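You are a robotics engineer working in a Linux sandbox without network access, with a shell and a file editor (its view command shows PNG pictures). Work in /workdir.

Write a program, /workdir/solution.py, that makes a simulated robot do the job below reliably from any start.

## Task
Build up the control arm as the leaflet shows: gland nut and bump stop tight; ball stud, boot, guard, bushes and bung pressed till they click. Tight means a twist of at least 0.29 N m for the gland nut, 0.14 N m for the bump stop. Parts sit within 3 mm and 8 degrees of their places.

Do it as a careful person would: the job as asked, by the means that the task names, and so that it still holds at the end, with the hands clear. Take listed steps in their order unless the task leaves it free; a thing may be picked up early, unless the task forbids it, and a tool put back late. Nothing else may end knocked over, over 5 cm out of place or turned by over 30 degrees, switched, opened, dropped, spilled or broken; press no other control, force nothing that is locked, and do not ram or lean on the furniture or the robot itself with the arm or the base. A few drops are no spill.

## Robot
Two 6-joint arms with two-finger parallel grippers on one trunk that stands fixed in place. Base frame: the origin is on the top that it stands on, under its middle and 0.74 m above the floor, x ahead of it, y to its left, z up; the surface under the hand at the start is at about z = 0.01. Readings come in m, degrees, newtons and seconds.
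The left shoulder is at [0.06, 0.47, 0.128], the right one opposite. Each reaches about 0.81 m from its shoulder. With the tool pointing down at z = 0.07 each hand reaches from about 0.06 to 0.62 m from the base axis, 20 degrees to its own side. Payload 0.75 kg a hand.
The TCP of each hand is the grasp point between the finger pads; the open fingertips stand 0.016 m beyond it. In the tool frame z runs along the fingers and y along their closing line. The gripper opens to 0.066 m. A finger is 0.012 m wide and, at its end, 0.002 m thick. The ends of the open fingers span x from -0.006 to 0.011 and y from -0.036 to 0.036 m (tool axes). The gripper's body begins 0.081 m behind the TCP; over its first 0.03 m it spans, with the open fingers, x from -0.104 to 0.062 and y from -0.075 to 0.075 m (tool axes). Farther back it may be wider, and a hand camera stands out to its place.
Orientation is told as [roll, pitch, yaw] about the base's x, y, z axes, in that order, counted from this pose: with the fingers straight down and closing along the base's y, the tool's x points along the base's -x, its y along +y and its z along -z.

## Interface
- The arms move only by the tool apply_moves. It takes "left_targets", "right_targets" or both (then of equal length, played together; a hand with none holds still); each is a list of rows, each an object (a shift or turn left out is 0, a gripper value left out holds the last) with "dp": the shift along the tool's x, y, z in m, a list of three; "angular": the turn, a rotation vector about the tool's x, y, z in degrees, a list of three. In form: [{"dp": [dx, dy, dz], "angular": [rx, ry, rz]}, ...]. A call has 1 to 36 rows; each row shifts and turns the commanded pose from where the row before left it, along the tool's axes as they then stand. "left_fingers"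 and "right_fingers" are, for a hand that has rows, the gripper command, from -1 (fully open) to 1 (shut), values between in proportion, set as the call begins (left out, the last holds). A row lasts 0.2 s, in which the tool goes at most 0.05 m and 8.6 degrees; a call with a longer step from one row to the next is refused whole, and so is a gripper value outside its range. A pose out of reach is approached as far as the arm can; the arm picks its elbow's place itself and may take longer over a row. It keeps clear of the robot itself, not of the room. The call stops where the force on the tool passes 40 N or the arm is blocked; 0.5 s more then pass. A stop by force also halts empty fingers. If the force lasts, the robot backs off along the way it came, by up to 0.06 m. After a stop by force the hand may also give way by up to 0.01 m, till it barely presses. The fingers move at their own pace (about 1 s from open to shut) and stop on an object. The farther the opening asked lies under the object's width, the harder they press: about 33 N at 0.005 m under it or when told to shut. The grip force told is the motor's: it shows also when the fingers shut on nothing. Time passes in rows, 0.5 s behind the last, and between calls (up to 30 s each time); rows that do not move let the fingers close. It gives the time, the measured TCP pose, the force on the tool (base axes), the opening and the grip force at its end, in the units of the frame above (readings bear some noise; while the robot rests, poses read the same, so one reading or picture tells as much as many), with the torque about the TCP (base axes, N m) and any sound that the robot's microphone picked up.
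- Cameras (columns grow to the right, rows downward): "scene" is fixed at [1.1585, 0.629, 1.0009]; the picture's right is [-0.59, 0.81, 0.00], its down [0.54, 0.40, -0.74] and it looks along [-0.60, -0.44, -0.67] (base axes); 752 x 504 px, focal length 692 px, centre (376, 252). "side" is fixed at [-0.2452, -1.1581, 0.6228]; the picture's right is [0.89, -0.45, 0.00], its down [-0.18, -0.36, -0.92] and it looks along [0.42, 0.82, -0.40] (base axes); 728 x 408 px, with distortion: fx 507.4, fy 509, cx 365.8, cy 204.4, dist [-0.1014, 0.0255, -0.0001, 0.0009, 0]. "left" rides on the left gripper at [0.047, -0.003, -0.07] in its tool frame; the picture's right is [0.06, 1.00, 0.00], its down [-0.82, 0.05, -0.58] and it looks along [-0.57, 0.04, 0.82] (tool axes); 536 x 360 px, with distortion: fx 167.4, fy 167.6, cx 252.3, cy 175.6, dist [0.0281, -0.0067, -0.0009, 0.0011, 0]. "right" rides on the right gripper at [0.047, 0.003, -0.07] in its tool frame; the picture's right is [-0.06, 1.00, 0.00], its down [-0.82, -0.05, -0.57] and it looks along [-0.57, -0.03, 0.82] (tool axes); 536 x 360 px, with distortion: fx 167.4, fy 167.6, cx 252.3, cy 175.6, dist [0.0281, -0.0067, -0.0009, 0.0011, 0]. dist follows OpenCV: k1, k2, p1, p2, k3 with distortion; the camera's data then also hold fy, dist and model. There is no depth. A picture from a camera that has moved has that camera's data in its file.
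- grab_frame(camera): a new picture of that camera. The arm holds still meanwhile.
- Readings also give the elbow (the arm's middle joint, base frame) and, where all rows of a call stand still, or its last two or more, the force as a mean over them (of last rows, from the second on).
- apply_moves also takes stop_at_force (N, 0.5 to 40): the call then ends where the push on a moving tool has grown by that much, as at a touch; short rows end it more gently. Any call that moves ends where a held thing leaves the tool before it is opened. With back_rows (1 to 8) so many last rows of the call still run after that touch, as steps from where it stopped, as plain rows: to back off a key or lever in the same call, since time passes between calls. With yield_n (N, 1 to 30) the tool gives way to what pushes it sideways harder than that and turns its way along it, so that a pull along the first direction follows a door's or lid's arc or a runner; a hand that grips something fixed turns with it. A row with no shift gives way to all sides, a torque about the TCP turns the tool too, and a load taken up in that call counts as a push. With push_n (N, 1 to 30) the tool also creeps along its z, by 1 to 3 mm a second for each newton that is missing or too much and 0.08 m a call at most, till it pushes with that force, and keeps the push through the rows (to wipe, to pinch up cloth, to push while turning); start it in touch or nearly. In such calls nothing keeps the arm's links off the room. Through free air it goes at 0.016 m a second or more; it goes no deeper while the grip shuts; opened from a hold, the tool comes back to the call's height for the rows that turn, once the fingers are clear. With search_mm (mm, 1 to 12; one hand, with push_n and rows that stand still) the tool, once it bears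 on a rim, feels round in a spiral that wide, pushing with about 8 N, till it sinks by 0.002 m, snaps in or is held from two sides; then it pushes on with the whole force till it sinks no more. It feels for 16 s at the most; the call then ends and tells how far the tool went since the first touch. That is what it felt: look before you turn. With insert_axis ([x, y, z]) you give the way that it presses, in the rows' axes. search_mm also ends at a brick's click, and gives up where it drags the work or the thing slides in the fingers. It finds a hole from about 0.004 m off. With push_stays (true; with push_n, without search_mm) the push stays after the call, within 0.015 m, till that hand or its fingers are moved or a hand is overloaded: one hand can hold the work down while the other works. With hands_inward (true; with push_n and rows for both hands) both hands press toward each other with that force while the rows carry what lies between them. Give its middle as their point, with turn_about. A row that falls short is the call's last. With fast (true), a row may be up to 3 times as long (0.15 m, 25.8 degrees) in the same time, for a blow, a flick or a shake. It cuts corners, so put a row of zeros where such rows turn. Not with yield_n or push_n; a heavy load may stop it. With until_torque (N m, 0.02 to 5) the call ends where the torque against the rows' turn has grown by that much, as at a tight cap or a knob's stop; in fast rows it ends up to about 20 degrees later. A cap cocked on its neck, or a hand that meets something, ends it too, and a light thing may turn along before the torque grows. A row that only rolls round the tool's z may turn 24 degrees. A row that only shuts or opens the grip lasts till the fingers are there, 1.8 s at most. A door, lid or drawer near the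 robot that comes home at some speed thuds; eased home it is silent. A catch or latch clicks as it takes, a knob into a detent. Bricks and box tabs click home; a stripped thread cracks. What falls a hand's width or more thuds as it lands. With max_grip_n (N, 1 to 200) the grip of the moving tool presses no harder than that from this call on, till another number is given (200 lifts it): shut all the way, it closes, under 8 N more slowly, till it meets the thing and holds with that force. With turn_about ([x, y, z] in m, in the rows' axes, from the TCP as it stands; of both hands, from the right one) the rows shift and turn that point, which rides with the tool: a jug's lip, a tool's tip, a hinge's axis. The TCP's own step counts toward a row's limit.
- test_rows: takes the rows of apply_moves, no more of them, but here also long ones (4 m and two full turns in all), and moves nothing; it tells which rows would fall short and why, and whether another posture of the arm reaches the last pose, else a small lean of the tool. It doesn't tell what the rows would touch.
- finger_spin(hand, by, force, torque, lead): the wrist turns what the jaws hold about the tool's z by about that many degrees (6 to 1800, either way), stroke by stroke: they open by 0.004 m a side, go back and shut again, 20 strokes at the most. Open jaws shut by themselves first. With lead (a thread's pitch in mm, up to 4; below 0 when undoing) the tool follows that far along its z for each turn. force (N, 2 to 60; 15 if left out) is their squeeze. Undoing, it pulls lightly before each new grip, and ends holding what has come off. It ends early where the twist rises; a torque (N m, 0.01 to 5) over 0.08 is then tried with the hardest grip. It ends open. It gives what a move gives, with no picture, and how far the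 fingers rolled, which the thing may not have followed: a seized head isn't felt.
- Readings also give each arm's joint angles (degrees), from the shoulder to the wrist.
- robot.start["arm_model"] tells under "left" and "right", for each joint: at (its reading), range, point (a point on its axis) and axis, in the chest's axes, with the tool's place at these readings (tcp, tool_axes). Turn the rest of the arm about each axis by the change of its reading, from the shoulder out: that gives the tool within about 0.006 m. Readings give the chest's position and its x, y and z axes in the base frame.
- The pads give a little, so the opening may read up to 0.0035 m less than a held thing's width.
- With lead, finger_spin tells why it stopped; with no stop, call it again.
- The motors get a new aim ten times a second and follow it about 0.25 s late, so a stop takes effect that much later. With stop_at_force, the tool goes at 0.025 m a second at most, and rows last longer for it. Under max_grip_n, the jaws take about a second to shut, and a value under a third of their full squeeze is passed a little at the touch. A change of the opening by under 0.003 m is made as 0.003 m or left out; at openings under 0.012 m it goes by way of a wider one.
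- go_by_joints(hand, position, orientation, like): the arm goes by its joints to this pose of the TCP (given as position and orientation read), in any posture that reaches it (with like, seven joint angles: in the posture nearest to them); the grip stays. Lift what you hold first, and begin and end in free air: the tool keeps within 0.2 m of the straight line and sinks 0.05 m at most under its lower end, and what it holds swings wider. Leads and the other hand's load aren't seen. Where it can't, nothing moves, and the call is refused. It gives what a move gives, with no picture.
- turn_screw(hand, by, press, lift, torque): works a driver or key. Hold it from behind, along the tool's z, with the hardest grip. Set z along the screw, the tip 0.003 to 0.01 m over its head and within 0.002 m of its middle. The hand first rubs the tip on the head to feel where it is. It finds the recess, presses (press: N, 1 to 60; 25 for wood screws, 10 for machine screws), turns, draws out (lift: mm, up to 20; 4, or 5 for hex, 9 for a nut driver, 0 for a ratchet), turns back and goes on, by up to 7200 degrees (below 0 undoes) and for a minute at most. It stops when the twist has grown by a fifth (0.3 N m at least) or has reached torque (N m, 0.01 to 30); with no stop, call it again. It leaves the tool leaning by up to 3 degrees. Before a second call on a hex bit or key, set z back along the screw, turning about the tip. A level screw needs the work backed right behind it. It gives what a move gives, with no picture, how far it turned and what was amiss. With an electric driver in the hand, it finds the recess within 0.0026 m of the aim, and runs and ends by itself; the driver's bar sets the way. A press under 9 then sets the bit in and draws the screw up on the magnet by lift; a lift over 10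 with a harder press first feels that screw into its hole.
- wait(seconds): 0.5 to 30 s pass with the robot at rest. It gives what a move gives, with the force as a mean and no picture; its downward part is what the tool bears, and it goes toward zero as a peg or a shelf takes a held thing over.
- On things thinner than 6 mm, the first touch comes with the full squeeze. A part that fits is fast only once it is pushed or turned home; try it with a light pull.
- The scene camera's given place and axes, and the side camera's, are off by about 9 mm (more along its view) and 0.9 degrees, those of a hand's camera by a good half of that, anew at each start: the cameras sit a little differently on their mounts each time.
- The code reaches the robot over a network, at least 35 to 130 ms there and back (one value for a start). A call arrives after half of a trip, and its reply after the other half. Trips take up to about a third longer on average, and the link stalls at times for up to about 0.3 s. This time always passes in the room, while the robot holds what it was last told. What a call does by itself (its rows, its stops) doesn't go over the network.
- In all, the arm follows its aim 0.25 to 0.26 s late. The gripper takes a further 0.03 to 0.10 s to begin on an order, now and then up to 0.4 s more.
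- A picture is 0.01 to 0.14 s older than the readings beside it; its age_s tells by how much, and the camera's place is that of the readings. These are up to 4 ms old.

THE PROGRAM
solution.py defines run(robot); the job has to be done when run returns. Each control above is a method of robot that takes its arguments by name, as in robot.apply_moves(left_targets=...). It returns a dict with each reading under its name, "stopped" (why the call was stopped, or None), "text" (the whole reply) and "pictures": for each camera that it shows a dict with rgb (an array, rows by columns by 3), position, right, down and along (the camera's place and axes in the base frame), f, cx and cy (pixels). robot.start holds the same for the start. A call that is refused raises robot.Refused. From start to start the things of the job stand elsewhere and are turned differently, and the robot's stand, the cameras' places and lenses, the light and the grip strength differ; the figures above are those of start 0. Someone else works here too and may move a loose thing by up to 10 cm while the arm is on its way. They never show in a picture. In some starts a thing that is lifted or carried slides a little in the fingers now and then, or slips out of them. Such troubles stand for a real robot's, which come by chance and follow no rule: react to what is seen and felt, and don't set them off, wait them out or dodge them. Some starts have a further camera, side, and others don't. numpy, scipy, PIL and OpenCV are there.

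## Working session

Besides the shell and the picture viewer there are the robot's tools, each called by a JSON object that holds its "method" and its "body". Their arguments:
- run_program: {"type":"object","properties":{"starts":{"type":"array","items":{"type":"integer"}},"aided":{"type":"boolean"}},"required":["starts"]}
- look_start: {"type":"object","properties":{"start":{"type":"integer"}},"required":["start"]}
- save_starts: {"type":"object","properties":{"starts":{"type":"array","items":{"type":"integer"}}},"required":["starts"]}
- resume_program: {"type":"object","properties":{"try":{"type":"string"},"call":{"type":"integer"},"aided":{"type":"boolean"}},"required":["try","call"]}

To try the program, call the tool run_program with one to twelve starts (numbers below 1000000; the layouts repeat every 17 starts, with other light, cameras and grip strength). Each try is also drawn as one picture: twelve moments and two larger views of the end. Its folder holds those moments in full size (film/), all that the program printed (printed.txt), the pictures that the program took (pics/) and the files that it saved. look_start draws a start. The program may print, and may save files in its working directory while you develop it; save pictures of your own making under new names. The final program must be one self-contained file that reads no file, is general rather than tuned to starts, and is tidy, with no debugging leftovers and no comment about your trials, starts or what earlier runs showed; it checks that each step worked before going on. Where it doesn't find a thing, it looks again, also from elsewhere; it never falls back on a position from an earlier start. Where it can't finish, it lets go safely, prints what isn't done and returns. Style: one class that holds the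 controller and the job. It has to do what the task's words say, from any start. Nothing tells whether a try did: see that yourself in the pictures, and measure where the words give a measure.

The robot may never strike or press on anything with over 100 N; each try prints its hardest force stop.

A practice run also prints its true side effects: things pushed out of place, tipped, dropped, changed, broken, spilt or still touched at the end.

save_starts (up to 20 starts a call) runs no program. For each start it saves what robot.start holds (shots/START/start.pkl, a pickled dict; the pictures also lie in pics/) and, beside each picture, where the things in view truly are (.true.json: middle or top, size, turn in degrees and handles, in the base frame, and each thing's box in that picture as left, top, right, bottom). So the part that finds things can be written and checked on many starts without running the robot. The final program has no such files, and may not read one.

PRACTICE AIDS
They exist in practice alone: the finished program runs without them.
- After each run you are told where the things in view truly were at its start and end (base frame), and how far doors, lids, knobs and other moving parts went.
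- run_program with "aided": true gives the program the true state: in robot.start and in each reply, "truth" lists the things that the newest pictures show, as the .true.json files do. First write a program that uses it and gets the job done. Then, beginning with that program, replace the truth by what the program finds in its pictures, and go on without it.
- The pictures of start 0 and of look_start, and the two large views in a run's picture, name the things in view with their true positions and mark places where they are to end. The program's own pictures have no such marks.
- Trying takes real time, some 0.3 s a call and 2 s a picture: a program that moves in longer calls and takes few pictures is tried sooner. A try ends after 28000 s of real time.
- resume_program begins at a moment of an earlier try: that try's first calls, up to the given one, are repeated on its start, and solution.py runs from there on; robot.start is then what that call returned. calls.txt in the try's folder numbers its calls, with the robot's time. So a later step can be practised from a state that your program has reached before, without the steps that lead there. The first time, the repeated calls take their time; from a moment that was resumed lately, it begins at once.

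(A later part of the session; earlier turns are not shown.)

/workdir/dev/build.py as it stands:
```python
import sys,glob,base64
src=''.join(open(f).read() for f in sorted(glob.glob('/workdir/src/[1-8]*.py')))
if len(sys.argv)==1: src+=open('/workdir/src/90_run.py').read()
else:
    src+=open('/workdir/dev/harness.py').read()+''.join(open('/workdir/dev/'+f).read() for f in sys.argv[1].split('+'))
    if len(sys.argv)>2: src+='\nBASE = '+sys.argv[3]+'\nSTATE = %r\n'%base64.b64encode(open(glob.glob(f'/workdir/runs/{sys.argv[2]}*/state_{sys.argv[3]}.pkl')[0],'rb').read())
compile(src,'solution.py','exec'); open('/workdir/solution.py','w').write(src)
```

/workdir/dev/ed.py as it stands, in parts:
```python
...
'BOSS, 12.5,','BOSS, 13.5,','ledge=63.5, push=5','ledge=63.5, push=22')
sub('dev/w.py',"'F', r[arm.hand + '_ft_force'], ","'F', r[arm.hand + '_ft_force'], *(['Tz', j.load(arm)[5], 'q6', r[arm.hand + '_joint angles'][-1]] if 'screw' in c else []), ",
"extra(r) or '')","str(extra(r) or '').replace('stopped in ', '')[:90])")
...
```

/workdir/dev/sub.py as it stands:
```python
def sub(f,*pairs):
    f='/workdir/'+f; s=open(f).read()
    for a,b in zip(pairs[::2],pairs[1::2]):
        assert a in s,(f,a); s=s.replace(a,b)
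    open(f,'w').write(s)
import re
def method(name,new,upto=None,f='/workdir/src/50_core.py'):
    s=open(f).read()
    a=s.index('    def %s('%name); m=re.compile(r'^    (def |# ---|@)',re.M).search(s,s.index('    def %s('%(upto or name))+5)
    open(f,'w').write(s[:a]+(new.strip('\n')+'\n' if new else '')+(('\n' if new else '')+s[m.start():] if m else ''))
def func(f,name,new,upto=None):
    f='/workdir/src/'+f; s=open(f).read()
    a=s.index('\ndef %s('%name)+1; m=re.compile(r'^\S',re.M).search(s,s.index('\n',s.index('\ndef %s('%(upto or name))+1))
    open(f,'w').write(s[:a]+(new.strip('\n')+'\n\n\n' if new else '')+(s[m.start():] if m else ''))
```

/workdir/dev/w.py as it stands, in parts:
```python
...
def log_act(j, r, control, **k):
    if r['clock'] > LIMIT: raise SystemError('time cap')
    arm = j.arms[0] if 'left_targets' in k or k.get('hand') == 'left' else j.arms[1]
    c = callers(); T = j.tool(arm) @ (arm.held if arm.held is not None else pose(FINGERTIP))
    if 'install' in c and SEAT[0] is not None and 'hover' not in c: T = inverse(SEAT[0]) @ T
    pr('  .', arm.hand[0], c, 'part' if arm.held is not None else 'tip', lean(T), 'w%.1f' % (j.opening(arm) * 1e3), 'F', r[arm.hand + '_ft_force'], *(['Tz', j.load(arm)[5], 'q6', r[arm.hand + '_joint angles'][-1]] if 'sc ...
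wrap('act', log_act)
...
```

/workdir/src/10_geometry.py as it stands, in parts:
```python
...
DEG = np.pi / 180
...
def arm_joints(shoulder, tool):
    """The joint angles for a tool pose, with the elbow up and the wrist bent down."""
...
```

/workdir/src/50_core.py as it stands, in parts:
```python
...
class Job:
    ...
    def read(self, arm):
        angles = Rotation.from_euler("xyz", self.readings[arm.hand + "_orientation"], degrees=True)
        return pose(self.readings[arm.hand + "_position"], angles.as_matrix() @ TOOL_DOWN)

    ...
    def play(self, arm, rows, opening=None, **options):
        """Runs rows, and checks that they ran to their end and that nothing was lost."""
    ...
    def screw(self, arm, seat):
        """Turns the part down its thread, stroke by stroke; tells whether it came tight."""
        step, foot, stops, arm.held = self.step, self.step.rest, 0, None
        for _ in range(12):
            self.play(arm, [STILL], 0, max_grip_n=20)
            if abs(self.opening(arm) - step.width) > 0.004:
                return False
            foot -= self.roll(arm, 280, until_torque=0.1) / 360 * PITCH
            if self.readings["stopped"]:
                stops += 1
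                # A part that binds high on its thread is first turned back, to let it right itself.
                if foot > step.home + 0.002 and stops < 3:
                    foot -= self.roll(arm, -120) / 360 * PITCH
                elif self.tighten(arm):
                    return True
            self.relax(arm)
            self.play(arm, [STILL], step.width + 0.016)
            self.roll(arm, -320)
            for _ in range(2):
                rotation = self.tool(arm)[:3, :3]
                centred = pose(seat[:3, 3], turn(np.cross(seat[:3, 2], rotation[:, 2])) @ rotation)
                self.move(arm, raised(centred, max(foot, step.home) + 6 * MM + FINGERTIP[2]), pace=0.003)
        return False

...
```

```bash
cd /workdir/dev; W=190 ./lg 17 4 50 80; echo; W=170 ./lg 17 3 0 999 'PRINT|scan|plan' | tail -22
```

```text
[51 82s] . l survey/tour/travel tip [586.4 500.1 214.9 18.3 0.2] w66.0 F [6.5, 1.2, 1.2] 
[53 87s] . l survey/tour/travel tip [281.4 582.7 224.4 1.8 -0.2] w66.0 F [3.0, -0.4, 1.6] 
[55 91s] . l survey/tour/park/travel tip [314.3 502.4 209.6 0.3 0.4] w66.0 F [-0.1, 0.6, 1.9] 
[55 91s] scan + dbung(0.372,-0.534)1.00 bring(0.361,0.349)0.98 jboot(0.371,0.442)0.97 lbush(0.529,-0.069)0.97 sbush(0.173,-0.261)0.94 bstud(0.520,0.195)0.93 gnut(0.455,0.465)0.91 bcup(0.222,
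[55 91s] survey [375.2 -4.9 0. 0. 0. -0.1] leaflet [696. 27. 0. 0. 0. 5.5] (5, ([-0.7, -0.1, 0.3, 3.1, 1.9, 3.1])) (5, ([0.8, 0.2, 0.1, -2.9, 2.4, 2.3]))
[55 91s] CHECKPOINT 55 STEP ball cup
[55 91s] plan bcup(0.222,-0.101)0.89 left fit cost 3.3 lean 10 q [-77. 52. 47. 8. 75. -48.]
[56 127s] . l approach/travel tip [221.8 -102.7 58.4 8.3 -3.5] w66.0 F [-1.1, 4.0, -0.5] 
[57 127s] scan + bcup(0.224,-0.101)0.98 -
[58 129s] . l pick tip [222.6 -98.5 13.4 8.4 -3.6] w66.0 F [1.1, -9.2, -0.1] 
[59 129s] close bcup(0.224,-0.101)0.98 lift 1.1 [([0.22, -0.101, 0.009], 0)]
[60 131s] . l pick/exert tip [224.5 -104.2 17.6 8.8 -5.6] w34.5 F [1.4, -3.8, -0.8] 
[61 131s] . l pick tip [224.5 -104.3 18. 8.9 -5.6] w34.5 F [0.8, -4.4, -1.3] 
[62 133s] . l pick/lift part [222. -99.9 38.3 0. -0.4] w34.5 F [0.8, -0.9, -2.7] 
[63 133s] inhand ('0.83/74', [-2.2, 0.0, -2.4, 0.1, -0.9, -0.0]) ('0.85/75', [-1.9, 0.0, -2.8, 0.1, -3.0, -0.0]) grip 14.2 at [0.224, -0.101, 0.05] [([0.221, -0.101, 0.049], 1)]
[64 136s] . l hover/travel part [338.6 145.8 109.2 0.6 1.9] w34.5 F [2.0, -3.4, -0.2] 
[65 138s] . l hover part [338.4 152. 86.1 -0.7 1.2] w34.5 F [0.0, 0.0, 1.7] 
[66 138s] inhand ('0.89/79', [0.2, -0.0, -0.6, 0.0, -0.6, -0.0]) ('0.89/78', [0.4, 0.0, -0.6, 0.1, -2.1, -0.0]) grip 13.6 at [0.338, 0.152, 0.095] [([0.337, 0.151, 0.095], 2)]
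[66 138s] local [-0.7 0.4 -0.7 -0.4 0.] 0.90/176
[67 139s] . l engage/sink part [-1.2 1.8 75.3 0.2 -0.3] w34.5 F [-2.0, 3.1, -1.2] 
[68 140s] . l engage/sink part [0.1 -0. 69.7 0.3 -0.3] w34.5 F [-1.1, 0.9, 0.5] 
[69 140s] . l engage/sink part [2.1 -2.4 67.1 -0.4 0.4] w34.5 F [1.1, 0.2, 1.4] 
[70 141s] . l engage/sink part [0.9 -1.1 65.1 -0.1 0.2] w34.5 F [0.8, -1.1, 0.6] 
[71 142s] . l engage/sink part [-0.6 -0.1 62.1 0. 0.1] w34.5 F [-5.5, 5.4, 13.2] 
[72 144s] . l engage/press part [-0.8 0.1 62.2 0.1 0.] w34.5 F [-1.3, 1.5, 3.2] {'push_n': 5} 
[73 155s] . l engage/press part [-2.9 1.9 58.4 0.5 -0.6] w34.5 F [-0.7, 1.1, 3.6] {'push_n': 7, 'search_mm': 3} {'stopped': 'row 6 (left hand): it sank and bears again, or is held from two s
[74 156s] . l engage/relax/exert part [-2.9 2. 58.6 0.5 -0.6] w34.5 F [-0.9, 2.2, 2.0] 
[75 157s] . l engage/sink part [-2.7 1.8 58.4 -0.1 0.1] w34.5 F [-3.3, 2.9, 8.2] 
[76 158s] . l engage/press part [-2.7 1.8 58.3 -0.1 0.2] w34.5 F [-1.9, 1.9, 6.1] {'push_n': 5} 
[77 175s] . l engage/press part [-2.1 1.5 57.6 -1.9 2.8] w34.5 F [6.3, -6.7, 6.2] {'push_n': 7, 'search_mm': 3} {'the left tool went since the first touch': [-0.0002, 0.0009, -0.0005]}
[77 175s] PRINT ball cup: it caught on the way into its seat; trying again
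[78 176s] . l recover/relax/exert part [335.1 153. 57. -2.3 2.8] w34.5 F [-6.8, 6.7, 2.3] 
[79 177s] . l recover/relax/exert part [335. 152.9 57.1 -2.3 2.8] w34.5 F [1.5, -1.5, 0.2] 
[80 178s] . l recover/lift part [331.8 157.3 83.8 -1.5 1.4] w34.5 F [0.8, 0.3, -3.3] 

[144 231s] scan + bring(0.491,0.219)1.00 -
[181 286s] plan gnut(0.558,0.296)0.90 left fit cost 0.3 lean 0 q [-19. 42. 66. 0. 72. -4.]
[183 289s] scan + gnut(0.557,0.296)0.98 -
[216 329s] PRINT gland nut: the left arm stopped: out of reach; trying again
[260 402s] scan + dbung(0.492,-0.178)0.97 jboot(0.461,0.367)0.97 sguard(0.312,0.318)0.97 sbush(0.413,-0.336)0.95 lbush(0.457,-0.474)0.93 bsleeve(0.337,-0.320)0.87 nnest(0
[302 483s] scan + sguard(0.313,0.318)0.98 dbung(0.493,-0.179)0.98 sbush(0.413,-0.333)0.96 jboot(0.460,0.368)0.95 lbush(0.457,-0.475)0.95 bsleeve(0.305,-0.402)0.94 bsleeve
[302 483s] plan gnut(0.528,0.661)0.54 left fit cost 0.2 lean 0 q [22. 37. 75. 0. 68. 7.]
[304 503s] scan + - gnut(0.528,0.661)0.54
[310 514s] scan + -
[352 582s] scan + dbung(0.492,-0.178)0.99 jboot(0.460,0.367)0.97 sguard(0.312,0.318)0.97 sbush(0.413,-0.336)0.95 lbush(0.457,-0.473)0.92 bsleeve(0.338,-0.321)0.86 bsleeve
[352 582s] plan gnut(0.572,0.664)0.47 left fit cost 0.9 lean 0 q [21. 46. 57. 0. 76. 6.]
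[354 602s] scan + - gnut(0.572,0.664)0.47
[360 612s] scan + -
[402 682s] scan + dbung(0.492,-0.178)1.00 sguard(0.312,0.318)0.97 jboot(0.460,0.367)0.96 sbush(0.413,-0.336)0.95 lbush(0.457,-0.474)0.92 bsleeve(0.337,-0.320)0.84 bsleeve
[444 764s] scan + sguard(0.313,0.319)0.98 dbung(0.493,-0.179)0.98 sbush(0.413,-0.333)0.97 jboot(0.460,0.368)0.95 lbush(0.457,-0.475)0.94 bsleeve(0.305,-0.402)0.93 bsleeve
[444 764s] plan gnut(0.528,0.661)0.49 left fit cost 0.2 lean 0 q [22. 37. 74. 0. 68. 7.]
[446 782s] scan + - gnut(0.528,0.661)0.49
[452 792s] scan + -
[494 862s] scan + sguard(0.312,0.318)0.98 jboot(0.461,0.367)0.98 dbung(0.492,-0.178)0.97 sbush(0.413,-0.336)0.94 lbush(0.457,-0.473)0.93 bsleeve(0.338,-0.321)0.85 bsleeve
[536 945s] scan + sguard(0.313,0.319)0.98 sbush(0.413,-0.333)0.96 dbung(0.493,-0.179)0.96 jboot(0.460,0.368)0.95 lbush(0.457,-0.475)0.95 bsleeve(0.306,-0.402)0.94 bsleeve
[578 1028s] scan + dbung(0.492,-0.179)0.97 jboot(0.459,0.368)0.95 sbush(0.414,-0.333)0.95 sguard(0.312,0.318)0.92 lbush(0.457,-0.474)0.92 bsleeve(0.337,-0.321)0.91 nnest(
[578 1028s] PRINT Stopped, since the gland nut wasn't found. Not done: gland nut, joint boot, stud guard, large arm bush, small arm bush, bush sleeve, bush sleeve, bump s
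```

```bash
cd /workdir/dev; W=190 ./lg 17 4 80 125 | cut -c1-200
```

```text
[80 178s] . l recover/lift part [331.8 157.3 83.8 -1.5 1.4] w34.5 F [0.8, 0.3, -3.3] 
[81 180s] . l recover/put_down/travel part [322. 267.5 81.4 -0.8 1.6] w34.5 F [0.2, -0.9, 2.3] 
[82 180s] inhand ('0.53/48', [1.7, 0.6, -0.1, 0.0, -0.4, -0.0]) ('0.81/64', [-0.1, 0.3, -1.5, -0.0, -18.8, 0.0]) grip 12.1 at [0.323, 0.267, 0.091] [([0.323, 0.265, 0.091], 22)]
[82 180s] scan + bring(0.363,0.351)0.99 -
[83 182s] . l recover/put_down/sink part [317.4 271.9 71.6 -0.5 -0.] w34.5 F [-2.5, 1.4, -0.8] 
[84 183s] . l recover/put_down/sink part [321.7 268.6 60.4 -0.2 -0.1] w34.5 F [-1.1, 1.4, 0.7] 
[85 185s] . l recover/put_down/sink part [321.4 269. 41.1 -0.3 0.5] w34.5 F [0.6, -0.2, 1.7] 
[86 186s] . l recover/put_down/sink part [320.1 270.3 22. -0.6 0.6] w34.5 F [0.5, -0.9, 0.9] 
[87 188s] . l recover/put_down/sink part [320.4 270.3 8.8 -0.3 0.3] w34.5 F [1.4, -0.8, 1.2] 
[88 188s] . l recover/put_down/sink part [320.8 269.7 2.8 -0.4 0.3] w34.5 F [0.1, 0.9, 1.2] 
[89 190s] . l recover/put_down/press part [320.9 269.6 1.4 -0.4 0.3] w34.5 F [-0.4, 0.9, 3.8] {'push_n': 3} 
[90 191s] . l recover/put_down/let_go/relax/exert part [320.5 270.1 1.5 -0.2 0.2] w34.5 F [-1.1, 1.4, 2.5] 
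[91 192s] . l recover/put_down/let_go tip [320.8 269.8 13.4 -8.4 4.4] w57.5 F [-0.6, 0.1, 1.4] 
[92 193s] . l recover/put_down/let_go/lift tip [318.6 270.6 30.7 -9.5 5.2] w57.5 F [0.7, -0.2, -2.6] 
[92 193s] plan bcup(0.320,0.270)0.50 left fit cost 0.0 lean 0 q [-38. 8. 122. 0. 51. 7.]
[93 196s] . l approach/travel tip [321.4 267.5 79.5 1.2 -1.] w65.5 F [-0.1, -0.7, 1.7] 
[94 196s] scan + bring(0.364,0.351)0.98 bcup(0.322,0.270)0.94 -
[95 198s] . l pick tip [322. 269.4 27.9 0.3 0.1] w65.5 F [0.8, -0.7, 1.2] 
[96 198s] close bcup(0.321,0.270)0.95 lift 0.3 [([0.32, 0.269, 0.009], 0)]
[97 199s] . l pick/sink tip [321.8 270.2 20.3 0.3 -0.] w65.5 F [0.3, -0.4, 2.6] 
[98 200s] . l pick/sink tip [320.3 270.7 13.1 -0.5 0.2] w65.5 F [-0.2, -0.1, 2.1] 
[99 201s] . l pick/sink tip [321.6 270.5 10.4 0.1 -0.] w65.5 F [0.4, -1.1, 1.3] 
[100 202s] . l pick/exert tip [322. 270.2 10.1 0.2 -0.2] w34.8 F [-0.7, -0.2, 4.1] 
[101 203s] . l pick tip [322. 270.1 10.1 0.3 -0.2] w34.8 F [-0.1, -0.6, 5.5] 
[102 204s] . l pick/lift part [317.9 273.3 32.9 1.1 -0.9] w34.8 F [-0.2, 0.0, -2.4] 
[103 204s] inhand ('0.85/71', [0.4, 0.1, -0.1, 0.0, -0.4, -0.0]) ('0.86/73', [0.5, 0.0, -0.2, -0.0, -1.9, 0.0]) grip 9.7 at [0.318, 0.274, 0.042] [([0.318, 0.272, 0.041], 1)]
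[104 206s] . l hover/travel part [337. 151.3 115.5 -0.9 0.7] w34.8 F [-1.0, -0.2, 1.0] 
[105 208s] . l hover part [339.5 148. 77.3 -0.3 0.1] w34.8 F [0.2, -0.7, 1.5] 
[106 208s] inhand ('0.92/78', [0.1, -0.0, -0.4, -0.0, -0.3, -0.0]) ('0.93/79', [0.2, 0.0, -0.5, -0.0, -1.1, -0.0]) grip 9.2 at [0.339, 0.148, 0.086] [([0.338, 0.146, 0.085], 0)]
[106 208s] local [-0.3 0.1 -0.9 -0.2 0.] 0.91/170
[107 209s] . l engage/sink part [1.7 -1.7 70.1 -0.1 -0.] w34.8 F [-0.4, 0.9, 0.3] 
[108 210s] . l engage/sink part [0.2 0.8 64.8 -0.1 -0.2] w34.8 F [0.5, -1.0, 1.3] 
[109 211s] . l engage/sink part [-1. 0.1 60.3 0.3 0.] w34.8 F [-1.9, 0.8, 2.1] 
[110 212s] . l engage/sink part [-1. 0.1 56.4 0.4 0.] w34.8 F [-2.0, 1.9, 3.0] 
[111 214s] . l engage/press part [-1. 0.2 55.9 0.4 0.] w34.8 F [-2.5, 2.1, 5.8] {'push_n': 5} 
[112 215s] . l let_go/relax/exert part [-1.1 0.4 56. 0.3 -0.] w34.8 F [-0.9, 0.5, 0.4] 
[113 216s] . l let_go tip [-0.4 -0.4 65.2 -0.5 0.3] w56.8 F [-0.5, 0.0, -0.1] 
[114 217s] . l let_go/lift tip [-2.4 2.1 72.7 -1.4 1.3] w56.8 F [0.9, -0.3, -2.6] 
[115 218s] . l probe tip [0.5 -1.2 79.8 -1.1 1.1] w0.0 F [0.0, 0.1, -2.5] 
[116 219s] . l probe tip [0.6 -1.3 80. -1.1 1.] w0.0 F [-0.3, -1.3, -2.3] 
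[117 220s] . l probe/sink tip [1.9 -1.6 80.1 -1. 0.8] w0.0 F [0.5, -0.2, -0.2] 
[118 221s] . l probe/sink tip [2.4 -2. 71.2 -0.9 0.8] w0.0 F [-0.1, -0.2, 1.0] 
[119 222s] . l probe/sink tip [0.5 0.5 53. -1.4 1.3] w0.0 F [-0.8, 2.2, 0.5] 
[120 223s] . l probe/sink tip [-0.3 0.9 46.6 -1.5 1.6] w0.0 F [0.2, -0.4, 1.3] 
[121 224s] . l probe/sink tip [0.5 0.2 43.5 -1.5 1.3] w0.0 F [-2.0, 1.4, 6.8] 
[122 225s] . l probe/let_go/relax/exert tip [0.5 0.2 43.5 -1.5 1.1] w0.0 F [0.4, -0.3, 10.0] 
[123 226s] . l probe/let_go/relax/exert tip [1.7 -1.2 45. -1.4 0.9] w0.0 F [-0.8, 2.2, -0.8] 
[124 227s] . l probe/let_go tip [0.8 -1.9 45. -1.4 0.9] w3.7 F [-1.0, 2.6, 2.0] 
[125 228s] . l probe/let_go/lift tip [1.3 -1.4 75.5 -1.4 1.2] w4.0 F [0.8, -0.5, -2.6] 
```

```bash
cd /workdir/dev; for s in 3 4 5 6 7 8 12 13 14 15; do echo == $s; W=130 ./lg 17 $s 0 215 'STEP|search_mm|PRINT' | sed 's/CHECKPOINT [0-9]* STEP//' | tr '\n' ' ' | sed 's/engage\/press part//g; s/{[^}]*}//g' | cut -c1-700; echo; done
```

```text
== 3
[55 94s]  ball cup [89 162s]  ball stud [118 198s]  bearing ring [167 270s] . l  [0.2 1.6 60.6 0.2 1.1] w34.4 F [-0.9, 0.2, 1.3]  {'stopped': 'row 6  [181 286s]  gland nut 

== 4
[55 91s]  ball cup [73 155s] . l  [-2.9 1.9 58.4 0.5 -0.6] w34.5 F [-0.7, 1.1, 3.6]    {'stopped': 'row 6 [200 314s]  gland nut 

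== 5
[55 92s]  ball cup [90 162s]  ball stud [120 194s]  bearing ring [145 240s] . l  [-1.6 0.5 59.8 0.7 -0.2] w34.7 F [-9.1, 4.1, 8.2]  {'the left tool w [159 254s]  gland nut [191 294s] PRINT gland nut: the left arm stopped: out of reach; trying again 

== 6
[55 93s]  ball cup [59 128s] PRINT ball cup: the fingers didn't get round it; trying again [81 160s] . l  [0.8 1.9 54.6 -0.2 -0.3] w34.6 F [-0.6, -0.4, 4.4]   {'stopped': 'row 6  [172 280s]  gland nut [203 320s] PRINT gland nut: the left arm stopped: out of reach; trying again 

== 7
[55 91s]  ball cup [74 148s] . l  [0.1 0.9 55.8 -0.1 -0.3] w34.6 F [0.5, -0.3, 5.7]  {'stopped': 'row 6 [89 163s]  ball stud [119 195s]  bearing ring [156 235s]  gland nut [190 276s] PRINT gland nut: the left arm stopped: out of reach; trying again 

== 8
[55 91s]  ball cup [87 155s]  ball stud [115 186s]  bearing ring [151 225s]  gland nut [183 264s] PRINT gland nut: the left arm stopped: out of reach; trying again 

== 12
[55 89s]  ball cup [91 161s]  ball stud [121 194s]  bearing ring [133 212s] PRINT bearing ring: it slipped out of the fingers; trying again 

== 13
[55 94s]  ball cup [90 162s]  ball stud [118 193s]  bearing ring [156 237s]  gland nut [190 280s] PRINT gland nut: the left arm stopped: out of reach; trying again 

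== 14
[55 93s]  ball cup [75 160s] . l  [-1.9 0.9 58.9 -0.3 0.4] w34.7 F [0.0, 0.3, -0.5]   {'stopped': 'row 6 [155 264s]  gland nut [186 302s] PRINT gland nut: the left arm stopped: out of reach; trying again 

== 15
[55 94s]  ball cup [74 151s] . l  [-1.2 -0. 55.1 -0. 0.2] w34.4 F [-1.0, 3.1, -1.1]   {'stopped': 'row [158 251s]  gland nut [196 297s] PRINT gland nut: the left arm stopped: out of reach; trying again 
```

```bash
cd /workdir/dev; python3 - <<'E'
from sub import *
method('roll','''
    def wrist(self, arm):
        return arm_joints(arm.shoulder, self.read(arm))[5] / DEG

    def roll(self, arm, angle, **options):
        """Turns the wrist by an angle, as far as it can go; tells how far that was (degrees)."""
        before = self.wrist(arm)
        angle = np.clip(before + angle, -165, 165) - before
        count = 1 + int(abs(angle) / 24)
        self.play(arm, [{"angular": [0, 0, float(angle / count)]}] * count, **options)
        return self.wrist(arm) - before
''')
sub('src/50_core.py','''self.roll(arm, 280, until_torque=0.1)''','''self.roll(arm, 130 - self.wrist(arm), until_torque=0.1)''','self.roll(arm, -320)','self.roll(arm, -150 - self.wrist(arm))')
sub('dev/w.py',"r[arm.hand + '_joint angles'][-1]","round(j.wrist(arm), 1)")
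E
cat x6.py; python3 build.py w.py 017_start8 151
```

```text
def exp(j):
    j.todo = j.todo[:2]; j.build()
```

{"method": "resume_program", "body": {"try": "017_start8", "call": 151, "aided": true}}

```text
start 8: the program ran to its end; ended at 774 s after 422 calls; force stops 0; side effects: none; picture: runs/018_start8/film.png
truly, at the start (base frame, m): ball cup middle [0.319, 0.26, 0.009], turned 32.0 degrees; bearing ring middle [0.405, 0.265, 0.005], turned 97.0 degrees; bush sleeve middle [0.213, -0.302, 0.024], turned -48.0 degrees; bush sleeve middle [0.474, -0.403, 0.024], turned -101.0 degrees; ball stud middle [0.365, 0.342, 0.047], turned -95.0 degrees; gland nut middle [0.178, 0.246, 0.009], turned 92.0 degrees; joint boot middle [0.632, 0.386, 0.012], turned 59.0 degrees; stud guard middle [0.488, 0.345, 0.033], turned -13.0 degrees; small arm bush middle [0.615, -0.498, 0.022], turned -57.0 degrees; large arm bush middle [0.333, -0.465, 0.022], turned 126.0 degrees; bump stop middle [0.293, -0.541, 0.02], turned 78.0 degrees; drain bung middle [0.239, -0.369, 0.01], turned -178.0 degrees; leaflet middle [0.685, -0.165, 0.133], turned -96.0 degrees
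truly, at the end (base frame, m): ball cup middle [0.335, 0.049, 0.046], turned 45.0 degrees; bearing ring middle [0.335, 0.049, 0.059], turned 68.0 degrees; bush sleeve middle [0.31, -0.185, 0.046], turned -52.0 degrees; bush sleeve middle [0.435, -0.255, 0.046], turned -93.0 degrees; ball stud middle [0.335, 0.049, 0.089], turned -126.0 degrees; gland nut middle [0.335, 0.05, 0.065], turned 86.0 degrees; joint boot middle [0.335, 0.05, 0.081], turned 14.0 degrees; stud guard middle [0.335, 0.049, 0.104], turned -58.0 degrees; small arm bush middle [0.31, -0.185, 0.045], turned -11.0 degrees; large arm bush middle [0.435, -0.255, 0.045], turned 163.0 degrees; bump stop middle [0.333, -0.045, 0.074], turned 169.0 degrees; drain bung middle [0.387, -0.175, 0.063], turned -165.0 degrees
large arm bush: it caught on the way into its seat; trying again
The control arm is built up.
```

```bash
cd /workdir/dev; W=140 ./lg 18 8 0 999 'screw' | sed 's/screw//' ; W=170 ./lg 18 8 0 999 'STEP|PRINT'
```

```text
[175 255s] . l  tip [-0.5 1. 65.9 -0.3 0.] w52.0 F [-0.3, 1.7, 3.9] Tz 0.0 q6 -1.1 
[176 257s] . l /roll tip [2.8 -1.2 65.4 -0.3 0.1] w52.0 F [-1.5, 0.4, 2.1] Tz 0.05 q6 129.3 
[177 258s] . l  tip [3.5 -0.7 65.4 -0.4 0.1] w66.0 F [-0.2, 0.4, 0.7] Tz 0.01 q6 130.1 
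[178 261s] . l /roll tip [0.9 -0.5 62.3 -0.4 0.4] w66.0 F [-1.6, 1.1, -1.1] Tz 0.02 q6 -149.6 
[179 262s] . l  tip [1.3 -0.9 63.7 -0.3 0.5] w66.0 F [-1.5, 1.9, -1.4] Tz 0.01 q6 -150.1 
[180 263s] . l  tip [1. -2.2 63.9 -0.2 0.3] w66.0 F [1.4, -1.1, -1.9] Tz 0.01 q6 -150.3 
[181 265s] . l  tip [0.7 -2.6 63.2 -0.2 0.2] w51.7 F [1.7, -1.4, -0.4] Tz 0.0 q6 -150.3 
[182 270s] . l /roll tip [2.7 -1.2 62.3 -0.1 0.2] w51.7 F [3.8, -4.5, 0.1] Tz 0.08 q6 129.2 
[183 270s] . l  tip [1.7 -0.3 62.5 -0.4 0.4] w65.6 F [1.9, -2.8, -1.1] Tz 0.01 q6 129.9 
[184 273s] . l /roll tip [0.2 -2.2 63.9 -0.2 0.3] w65.6 F [1.6, -3.2, 0.5] Tz -0.01 q6 -149.8 
[185 274s] . l  tip [0.2 -2.2 64.1 -0.2 0.2] w65.6 F [0.8, -0.9, -2.0] Tz -0.01 q6 -149.8 
[186 275s] . l  tip [0.5 -2.2 66.5 0.1 0.2] w65.6 F [2.6, -4.4, -0.3] Tz -0.02 q6 -150.0 
[187 276s] . l  tip [0.9 -2.6 67.6 0.3 -0.] w51.9 F [4.3, -4.5, -1.2] Tz -0.01 q6 -150.1 
[188 280s] . l /roll tip [2.8 -1. 67.1 0.2 -0.3] w51.9 F [3.4, -4.9, -1.9] Tz 0.02 q6 129.4 
[189 281s] . l  tip [2.7 -1.1 67.3 0.1 -0.3] w65.8 F [2.4, -4.2, -1.2] Tz 0.0 q6 130.1 
[190 284s] . l /roll tip [0.1 -3.1 68. 0.2 -0.4] w65.8 F [2.5, -3.6, -0.1] Tz 0.02 q6 -149.5 
[191 285s] . l  tip [-0.3 -2.4 66.2 0.1 -0.2] w65.8 F [0.0, -3.0, -1.0] Tz -0.03 q6 -149.7 
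[192 286s] . l  tip [-0.9 -0.7 66.3 -0. 0.2] w65.8 F [-0.8, 0.2, -1.6] Tz 0.0 q6 -149.8 
[193 287s] . l  tip [1.2 -0.7 66.5 0.2 -0.] w51.7 F [-0.3, 0.1, -0.2] Tz 0.0 q6 -149.7 
[194 292s] . l /roll tip [2.5 -1.1 68.7 0.3 -0.2] w50.3 F [2.3, -3.8, -1.5] Tz 0.0 q6 129.0 
[195 293s] . l  tip [2.7 -0.8 68.8 0.4 -0.1] w66.0 F [1.2, -2.5, -0.3] Tz 0.05 q6 129.4 
[196 296s] . l /roll tip [-0.1 -1.5 69. 0.2 0.1] w66.0 F [-0.5, 0.0, -1.4] Tz -0.05 q6 -149.0 
[197 297s] . l  tip [0.8 -3. 69. 0.4 -0.3] w66.0 F [0.3, -1.7, 0.2] Tz 0.01 q6 -149.2 
[198 298s] . l  tip [0.8 -3.6 67.2 0.5 -0.5] w66.0 F [0.3, -1.2, 1.1] Tz -0.01 q6 -149.5 
[199 299s] . l  tip [0.7 -3.5 66.9 0.3 -0.7] w51.3 F [-1.0, 1.6, 1.5] Tz 0.03 q6 -149.3 
[200 302s] . l /roll tip [-1.8 1.7 66.5 -0.1 -0.3] w50.7 F [-0.3, 2.3, -0.9] Tz -0.24 q6 -22.4 {'stopped': 'row 7 (left hand): the torq
[201 303s] . l /tighten tip [-1.8 1.6 66.5 -0.2 -0.4] w50.3 F [-0.2, 0.0, -0.8] Tz -0.21 q6 -22.8 
[202 304s] . l /tighten/roll tip [-1.8 1.6 66.5 -0.1 -0.3] w50.3 F [-0.5, -1.4, 4.3] Tz 0.12 q6 -22.9 
[203 305s] . l /tighten/roll tip [-1.5 1.5 66.6 -0.1 -0.4] w50.2 F [-0.9, 0.7, -2.1] Tz 0.21 q6 -21.2 
[204 305s] . l /tighten/roll tip [-1.6 1.7 66.6 -0.2 -0.5] w50.2 F [-2.2, 0.9, -0.5] Tz 0.28 q6 -18.8 
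[205 306s] . l /tighten/roll tip [-1.4 1.6 66.6 -0.2 -0.5] w50.2 F [0.3, -0.6, 4.8] Tz 0.32 q6 -16.8 
[206 307s] . l /tighten/roll tip [-1.2 1.6 66.6 -0.2 -0.5] w50.2 F [0.1, -0.3, 1.6] Tz 0.43 q6 -14.8 
[207 308s] . l /tighten/roll tip [-1.2 1.7 66.6 -0.2 -0.6] w50.2 F [0.5, -2.8, 4.6] Tz 0.44 q6 -12.5 
[494 653s] . r  tip [-0.3 0.5 65.2 -0.2 0.4] w32.8 F [-2.8, -3.4, 5.3] Tz -0.03 q6 -3.0 
[495 656s] . r /roll tip [-0.3 1.7 64.6 -0.3 -0.2] w32.8 F [-4.7, -6.2, 6.8] Tz 0.03 q6 129.5 
[496 657s] . r /relax/exert tip [-0.3 1.7 64.7 -0.3 -0.2] w32.6 F [2.0, 3.9, 0.8] Tz 0.01 q6 129.8 
[497 658s] . r  tip [-0.7 0.4 64.6 -0.4 -0.4] w48.6 F [0.4, 0.6, -0.3] Tz 0.0 q6 129.9 
[498 660s] . r /roll tip [1. -0.4 64.3 -0.6 -0.6] w48.6 F [0.5, 1.0, -0.4] Tz 0.02 q6 -149.8 
[499 661s] . r  tip [1.2 -0.1 64.3 -0.6 -0.4] w48.6 F [-0.4, 0.5, 0.3] Tz -0.02 q6 -149.9 
[500 662s] . r  tip [3. 0.7 64.1 -0. -0.2] w48.6 F [0.5, 0.0, -0.6] Tz 0.0 q6 -149.9 
[501 663s] . r  tip [2.2 2. 62.3 0.1 0.] w33.2 F [2.3, 4.5, -0.4] Tz 0.04 q6 -149.8 
[502 666s] . r /roll tip [-0.4 3.1 61.5 0.3 0.1] w33.2 F [4.1, 6.3, -0.6] Tz 0.08 q6 129.4 
[503 667s] . r /relax/exert tip [-0.4 3.1 61.5 0.2 0.2] w33.2 F [-1.7, -3.8, 0.1] Tz 0.02 q6 129.6 
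[504 668s] . r  tip [0.9 5.4 61.7 0.6 0.7] w49.1 F [-0.5, 0.9, -0.3] Tz 0.03 q6 129.9 
[505 671s] . r /roll tip [4.3 6.5 64.5 0.9 1.2] w49.1 F [1.0, 0.1, -1.3] Tz 0.01 q6 -149.6 
[506 672s] . r  tip [2. 2.7 64.2 0.2 0.2] w49.1 F [1.4, 2.0, -1.2] Tz -0.01 q6 -149.7 
[507 673s] . r  tip [1.8 1. 63.4 -0. -0.2] w49.1 F [2.9, 3.9, -0.2] Tz 0.0 q6 -149.8 
[508 674s] . r  tip [-0.7 0.6 64. -0.3 -0.4] w32.6 F [-0.8, 0.3, 1.0] Tz -0.01 q6 -150.0 
[509 679s] . r /roll tip [0.1 1.6 63.7 0. -0.1] w32.1 F [0.8, 1.3, -0.8] Tz -0.03 q6 129.3 
[510 680s] . r  tip [-0.2 1.2 63.8 -0.1 -0.2] w49.1 F [0.8, 1.6, -1.0] Tz -0.02 q6 129.6 
[511 683s] . r /roll tip [2.1 -0.4 63.8 -0.1 -0.3] w49.1 F [2.2, 4.0, 0.2] Tz 0.02 q6 -149.4 
[512 684s] . r  tip [2.2 -0.3 63.7 -0.1 -0.3] w49.1 F [-0.7, -0.1, -0.9] Tz -0.02 q6 -149.5 
[513 684s] . r  tip [2.4 0.2 63.8 -0. -0.1] w49.1 F [-1.6, -1.2, -1.5] Tz 0.04 q6 -149.5 
[514 686s] . r  tip [1.5 1.5 64.2 0. -0.] w32.5 F [1.3, 1.7, 0.0] Tz 0.0 q6 -149.6 
[515 689s] . r /roll tip [-0. 2.1 63.3 0.1 0.] w32.5 F [-0.5, 0.2, 0.8] Tz 0.01 q6 129.6 
[516 690s] . r  tip [-0. 2.1 63.4 0.1 0.1] w48.5 F [1.5, 3.1, 0.0] Tz -0.01 q6 130.1 
[517 693s] . r /roll tip [2. 1.8 64.1 -0.1 0.2] w48.5 F [-0.9, -0.6, -0.9] Tz 0.03 q6 -149.8 
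[518 694s] . r  tip [2.1 2. 64.1 -0. 0.3] w48.5 F [1.1, 2.8, 0.2] Tz 0.02 q6 -150.0 
[519 694s] . r  tip [2.9 1.2 63.1 0.3 0.1] w48.5 F [2.1, 2.2, 0.2] Tz 0.0 q6 -149.9 
[520 696s] . r  tip [1.6 2. 62.4 0.3 0.1] w33.2 F [2.5, 4.2, 0.7] Tz 0.01 q6 -149.8 
[521 699s] . r /roll tip [-0.1 2.6 61.8 0.4 0.1] w33.0 F [1.5, 2.3, -0.5] Tz 0.04 q6 129.5 
[522 700s] . r  tip [-0.3 2.4 61.8 0.4 0.] w49.0 F [2.1, 2.6, 0.3] Tz 0.03 q6 130.0 
[523 703s] . r /roll tip [1.4 -0.1 61.1 0.2 -0.2] w49.0 F [-1.2, -0.8, -0.3] Tz 0.0 q6 -149.6 
[524 704s] . r  tip [1.3 0.1 61.2 0.2 -0.1] w49.0 F [-1.6, -2.3, -0.5] Tz -0.01 q6 -149.9 
[525 705s] . r  tip [0.5 0.9 61.5 -0.2 0.1] w49.0 F [-2.5, -2.6, 0.8] Tz 0.03 q6 -150.1 
[526 706s] . r  tip [2.9 2.5 66.4 0. 0.5] w30.4 F [-1.7, -3.0, -0.1] Tz 0.03 q6 -150.4 
[527 709s] . r /roll tip [-1.9 0.1 66.3 -0.2 0.3] w30.4 F [-1.5, -1.4, 2.7] Tz -0.11 q6 35.9 {'stopped': 'row 10 (right hand): the torq
[528 710s] . r /tighten tip [-1.7 0. 66.3 -0.1 0.3] w30.1 F [2.0, 2.3, 2.8] Tz -0.09 q6 35.0 
[529 710s] . r /tighten/roll tip [-1.8 0. 66.3 -0.2 0.3] w30.1 F [1.1, 0.5, -1.0] Tz 0.12 q6 35.6 
[530 711s] . r /tighten/roll tip [-1.8 0.2 66.3 -0.1 0.3] w30.1 F [1.2, 1.9, 1.9] Tz 0.18 q6 38.3 
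[531 712s] . r /tighten/roll tip [-1.8 0.2 66.3 -0.1 0.3] w30.1 F [2.1, 1.5, 2.8] Tz 0.2 q6 40.6 
[532 713s] . r /tighten/roll tip [-1.8 0.3 66.3 -0.1 0.3] w30.1 F [1.6, 2.4, 0.9] Tz 0.23 q6 42.7 
[151 225s] CHECKPOINT 151 STEP gland nut
[223 324s] CHECKPOINT 223 STEP joint boot
[255 362s] CHECKPOINT 255 STEP stud guard
[287 400s] CHECKPOINT 287 STEP large arm bush
[311 460s] PRINT large arm bush: it caught on the way into its seat; trying again
[364 515s] CHECKPOINT 364 STEP small arm bush
[402 555s] CHECKPOINT 402 STEP bush sleeve
[439 593s] CHECKPOINT 439 STEP bush sleeve
[474 628s] CHECKPOINT 474 STEP bump stop
[545 725s] CHECKPOINT 545 STEP drain bung
[572 770s] PRINT The control arm is built up.
```

```bash
cd /workdir/dev; W=200 ./lg 18 8 287 364 | sed 's/engage\///'
```

```text
[287 400s] . l lift tip [0.2 0.7 159.5 -0.8 1.] w66.0 F [0.8, -0.6, -2.0] 
[287 400s] CHECKPOINT 287 STEP large arm bush
[287 400s] plan lbush(0.334,-0.465)0.97 right fit cost 0.0 lean 0 q [1. -5. 131. 0. 54. 1.]
[288 404s] . l approach/make_room/park/travel tip [319.2 499.1 204.5 -0.1 -1.6] w66.0 F [3.3, -0.3, 1.0] 
[289 406s] . r approach/travel tip [334.3 -467.2 97.5 0.4 -0.2] w66.0 F [-0.1, 0.3, 1.6] 
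[290 406s] scan + lbush(0.334,-0.465)0.86 bstop(0.294,-0.542)0.78 -
[291 408s] . r pick tip [334.2 -464.8 56.9 0.1 -0.] w66.0 F [0.0, 0.2, 2.2] 
[292 408s] close lbush(0.333,-0.465)0.85 lift 0.2 [([0.333, -0.465, 0.022], 0)]
[293 409s] . r pick/sink tip [333.8 -464.3 48.9 0.1 0.] w66.0 F [0.7, 0.8, 1.6] 
[294 410s] . r pick/sink tip [333.6 -464.5 41.1 0. 0.1] w66.0 F [0.8, 0.3, 2.1] 
[295 411s] . r pick/sink tip [332.9 -465.6 38.9 -0.3 0.] w66.0 F [-0.5, -0.7, 1.4] 
[296 412s] . r pick/exert tip [333.7 -465.4 38.7 -0.1 0.1] w55.1 F [1.1, 0.7, 7.3] 
[297 413s] . r pick tip [333.7 -465.4 38.7 -0.1 0.1] w55.1 F [1.2, 1.0, 6.4] 
[298 414s] . r pick/lift part [327.3 -466. 32.3 1.5 0.1] w55.1 F [-0.1, 0.7, -3.5] 
[299 414s] inhand ('0.82/52', [-0.8, -0.0, 0.3, -0.0, -0.3, -0.0]) ('0.94/54', [0.2, -0.1, 0.2, -0.0, -3.1, 0.0]) grip 38.8 at [0.329, -0.466, 0.054] [([0.328, -0.466, 0.054], 1)]
[300 417s] . r hover/travel part [434.8 -258.2 104.9 -0.7 0.5] w55.1 F [-3.7, -1.6, -3.1] 
[301 419s] . r hover part [436.4 -254.5 76.1 -0.7 0.] w55.1 F [0.0, 0.5, -1.0] 
[302 419s] inhand ('0.89/55', [0.8, -0.1, -0.4, -0.1, -0.9, -0.0]) ('0.91/54', [0.9, -0.1, -0.2, -0.0, -2.2, 0.0]) grip 38.4 at [0.436, -0.255, 0.099] [([0.436, -0.256, 0.098], 0)]
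[302 419s] local [-0.4 0.7 0.3 -0. -0.2] 0.62/149
[303 420s] . r sink part [0.7 1.3 68.9 -0.3 -0.3] w55.1 F [0.2, -0.2, -0.9] 
[304 421s] . r sink part [-0.9 0.2 61.5 0.4 0.1] w55.1 F [1.3, 0.7, -0.5] 
[305 422s] . r sink part [0.7 1.6 56.9 -0.1 -0.2] w55.1 F [0.7, 0.9, 5.8] 
[306 423s] . r sink part [8.6 5.8 51.9 -2.1 -1.5] w55.1 F [7.4, 5.9, 15.6] 
[307 425s] . r press part [3.6 2.3 54.1 -0.9 -0.6] w55.1 F [4.6, 2.5, 5.0] {'push_n': 5} 
[308 440s] . r press part [5.8 4.1 49.9 0.4 1.4] w54.6 F [0.3, -0.1, -0.4] {'push_n': 7, 'search_mm': 3} {'stopped': 'row 6 (right hand): it sank and bears again, or is held from two sides; the
[309 441s] . r sink part [7.4 4.9 49. -0.5 -0.] w54.6 F [-2.4, -1.5, 12.8] 
[310 443s] . r press part [7.6 5. 49. -0.6 -0.1] w54.6 F [1.0, 0.0, 4.0] {'push_n': 5} 
[311 460s] . r press part [7.9 4.6 48. -0.3 -0.6] w54.1 F [-3.2, -1.5, 1.8] {'push_n': 7, 'search_mm': 3} {'the right tool went since the first touch': [0.0007, -0.0008, -0.0007]}
[311 460s] PRINT large arm bush: it caught on the way into its seat; trying again
[312 461s] . r recover/lift part [440.5 -255.1 72.2 1.4 0.7] w53.9 F [1.1, 0.4, -4.1] 
[313 464s] . r recover/put_down/travel part [383.4 -388.3 83.5 -1.7 -1.2] w53.9 F [0.3, 0.4, 0.0] 
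[314 464s] inhand ('0.57/34', [-1.2, 0.6, -1.1, -0.0, -0.2, -0.0]) ('0.69/38', [-0.6, 0.2, -3.6, -0.0, -2.9, -0.0]) grip 37.4 at [0.384, -0.388, 0.107] [([0.38, -0.39, 0.107], 10)]
[314 464s] scan + -
[315 465s] . r recover/put_down/sink part [381. -390.1 75.4 -0.2 -0.4] w53.9 F [-0.4, 0.1, -1.8] 
[316 466s] . r recover/put_down/sink part [379.2 -390.5 62.3 0.1 0.1] w53.9 F [-0.1, -0.3, 0.0] 
[317 468s] . r recover/put_down/sink part [379.7 -389.5 42. 0. 0.1] w53.9 F [0.2, 0.2, -0.3] 
[318 469s] . r recover/put_down/sink part [380.1 -389.2 21.6 -0.1 0.1] w53.9 F [0.3, -0.2, -0.6] 
[319 470s] . r recover/put_down/sink part [380.2 -390.1 9.4 -0.1 -0.] w53.9 F [0.2, 0.2, 0.0] 
[320 471s] . r recover/put_down/sink part [380. -390. 3.4 0.3 0.] w53.9 F [0.2, -1.2, -0.2] 
[321 473s] . r recover/put_down/press part [380. -390. 3.2 0.3 0.] w53.9 F [-0.7, -0.7, 1.4] {'push_n': 3} 
[322 474s] . r recover/put_down/let_go tip [379.2 -390.9 40.6 -1.8 -0.5] w66.0 F [0.5, 0.4, -0.1] 
[323 475s] . r recover/put_down/let_go/lift tip [374.9 -392.3 59.7 -2.9 -0.9] w66.0 F [-0.5, -0.1, -3.3] 
[323 475s] plan lbush(0.380,-0.390)0.50 right fit cost 0.0 lean 0 q [14. 5. 119. 0. 56. -1.]
[324 476s] . r approach/travel tip [380.4 -389.8 95.9 0.1 0.2] w66.0 F [1.5, -0.5, -0.8] 
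[325 476s] scan + bsleeve(0.475,-0.403)0.90 lbush(0.371,-0.393)0.85 -
[326 478s] . r pick tip [375.6 -392.1 66.5 1.3 0.2] w66.0 F [0.3, 1.3, 1.5] 
[327 478s] close lbush(0.371,-0.394)0.93 lift 0.3 [([0.371, -0.394, 0.022], 0)]
[328 479s] . r pick/sink tip [370.8 -393.5 57.9 0.3 0.] w66.0 F [0.0, -0.6, 1.2] 
[329 480s] . r pick/sink tip [369.2 -393.6 44.9 0.1 -0.1] w66.0 F [0.5, 0.4, 1.1] 
[330 481s] . r pick/sink tip [371.3 -394.1 39.3 0.1 -0.] w66.0 F [0.5, 0.5, 1.9] 
[331 483s] . r pick/exert tip [371.1 -393.4 38.9 -0.1 0.2] w53.7 F [-3.5, -0.1, 1.4] 
[332 483s] . r pick tip [371.1 -393.4 38.9 -0.1 0.2] w53.7 F [-2.4, -0.1, 2.7] 
[333 484s] . r pick/lift part [367.5 -394.9 31.1 1.2 0.4] w53.7 F [1.1, -0.6, -3.7] 
[334 484s] inhand ('0.89/54', [0.3, -0.2, -0.6, -0.0, -0.4, -0.0]) ('0.98/56', [0.1, -0.2, 0.2, 0.0, -3.0, -0.0]) grip 38.0 at [0.368, -0.395, 0.054] [([0.368, -0.395, 0.053], 1)]
[335 487s] . r hover/travel part [434.2 -257.4 107.2 -0.6 0.1] w53.7 F [-3.6, -2.1, -3.4] 
[336 489s] . r hover part [436.9 -254.9 76.7 -0.7 -0.2] w53.7 F [0.4, -0.8, 0.4] 
[337 489s] inhand ('0.82/50', [-0.1, -0.1, 0.2, -0.0, -0.8, 0.0]) ('0.89/53', [-0.3, -0.1, 0.7, -0.0, -2.2, -0.0]) grip 38.3 at [0.437, -0.255, 0.099] [([0.437, -0.255, 0.098], 0)]
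[337 489s] local [-0.5 0.7 0.4 -0.1 -0.2] 0.63/151
[338 490s] . r sink part [1.4 0.6 67.5 -0.1 -0.1] w53.7 F [0.8, -0.3, -0.7] 
[339 491s] . r sink part [-1.3 0.2 61.9 0.2 -0.] w53.7 F [0.8, -0.2, 0.3] 
[340 491s] . r sink part [-1.2 0.1 60.6 0.3 -0.] w53.7 F [-0.4, -0.4, -0.8] 
[341 492s] . r sink part [1.7 0.4 52.6 -0.4 -0.1] w53.7 F [0.4, -0.1, 0.4] 
[342 494s] . r sink part [1. 0. 39.6 -0.2 0.1] w53.7 F [1.7, 1.1, 0.5] 
[343 495s] . r sink part [0.8 0.3 30.3 -0.3 -0.] w53.7 F [2.6, 0.4, 1.4] 
[344 495s] . r sink part [0.9 -0.1 26.3 0. 0.] w53.7 F [2.8, 0.8, 2.2] 
[345 497s] . r press part [0.9 0.1 24.1 0.2 0.] w53.7 F [1.5, -0.3, 8.7] {'push_n': 5} 
[346 498s] . r let_go/relax/exert part [1.5 0.5 24.3 -0.1 -0.] w53.7 F [-1.6, -1.4, 4.3] 
[347 499s] . r let_go/relax/exert part [1.5 0.5 24.3 -0.1 -0.] w53.7 F [-2.1, -0.3, 1.3] 
[348 500s] . r let_go tip [1.8 0.8 62.7 -1. -0.5] w65.8 F [0.3, 0.6, 0.0] 
[349 501s] . r let_go/lift tip [0.4 -0.3 77.9 -1.8 -1.] w65.8 F [0.1, 0.8, -2.1] 
[350 502s] . r probe tip [0.7 -0. 84. -2. -1.1] w29.8 F [0.2, 0.3, -2.5] 
[351 503s] . r probe tip [0.8 0.1 84.3 -1.9 -1.1] w29.8 F [0.5, 0.4, -1.7] 
[352 504s] . r probe/sink tip [2.9 1.4 82.2 -1.1 -0.6] w29.8 F [3.3, 1.7, -0.5] 
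[353 505s] . r probe/sink tip [0.2 0.6 77.2 -1.4 -0.8] w29.8 F [2.0, 0.8, 0.5] 
[354 506s] . r probe/sink tip [-0.5 0.5 75.6 -1.3 -0.6] w29.8 F [-1.7, -0.8, 0.5] 
[355 507s] . r probe/sink tip [-1.8 -0. 71.2 -2.3 -1.1] w29.8 F [-3.5, -1.5, -1.4] 
[356 508s] . r probe/sink tip [1.2 0.7 68.9 -1.8 -1.1] w29.8 F [-2.6, -1.6, 4.1] 
[357 508s] . r probe/sink tip [1.7 1. 68.6 -1.3 -0.9] w29.9 F [-3.0, -1.9, 13.7] 
[358 509s] . r probe/press_home/exert tip [1.2 0.7 68.5 -1.2 -0.8] w29.9 F [2.6, 1.4, 15.5] 
[359 510s] . r probe/press_home/exert tip [1.1 0.7 68.4 -1.2 -0.8] w29.9 F [1.2, 1.1, 20.6] 
[360 511s] . r probe/press_home/exert tip [1.2 0.8 67.4 -1.3 -0.9] w29.8 F [1.4, 0.5, 25.7] {'heard': 'snap'}
[361 512s] . r probe/let_go/relax/exert tip [2. 1. 67.7 -1.4 -1.] w29.8 F [-3.6, -2.2, 2.3] 
[362 513s] . r probe/let_go tip [3. 0.1 67.7 -1.3 -0.9] w33.7 F [-5.1, -3.4, 6.0] 
[363 514s] . r probe/let_go/lift tip [2.5 1.1 76.2 -2. -1.4] w33.8 F [-0.9, -0.8, -1.1] 
[364 515s] . r lift tip [2.8 1. 80. -2.2 -1.5] w33.8 F [-0.5, -0.5, -1.1] 
[364 515s] CHECKPOINT 364 STEP small arm bush
[364 515s] plan sbush(0.615,-0.497)0.98 right fit cost 1.3 lean 10 q [-3. 38. 67. 1. 65. -3.]
```

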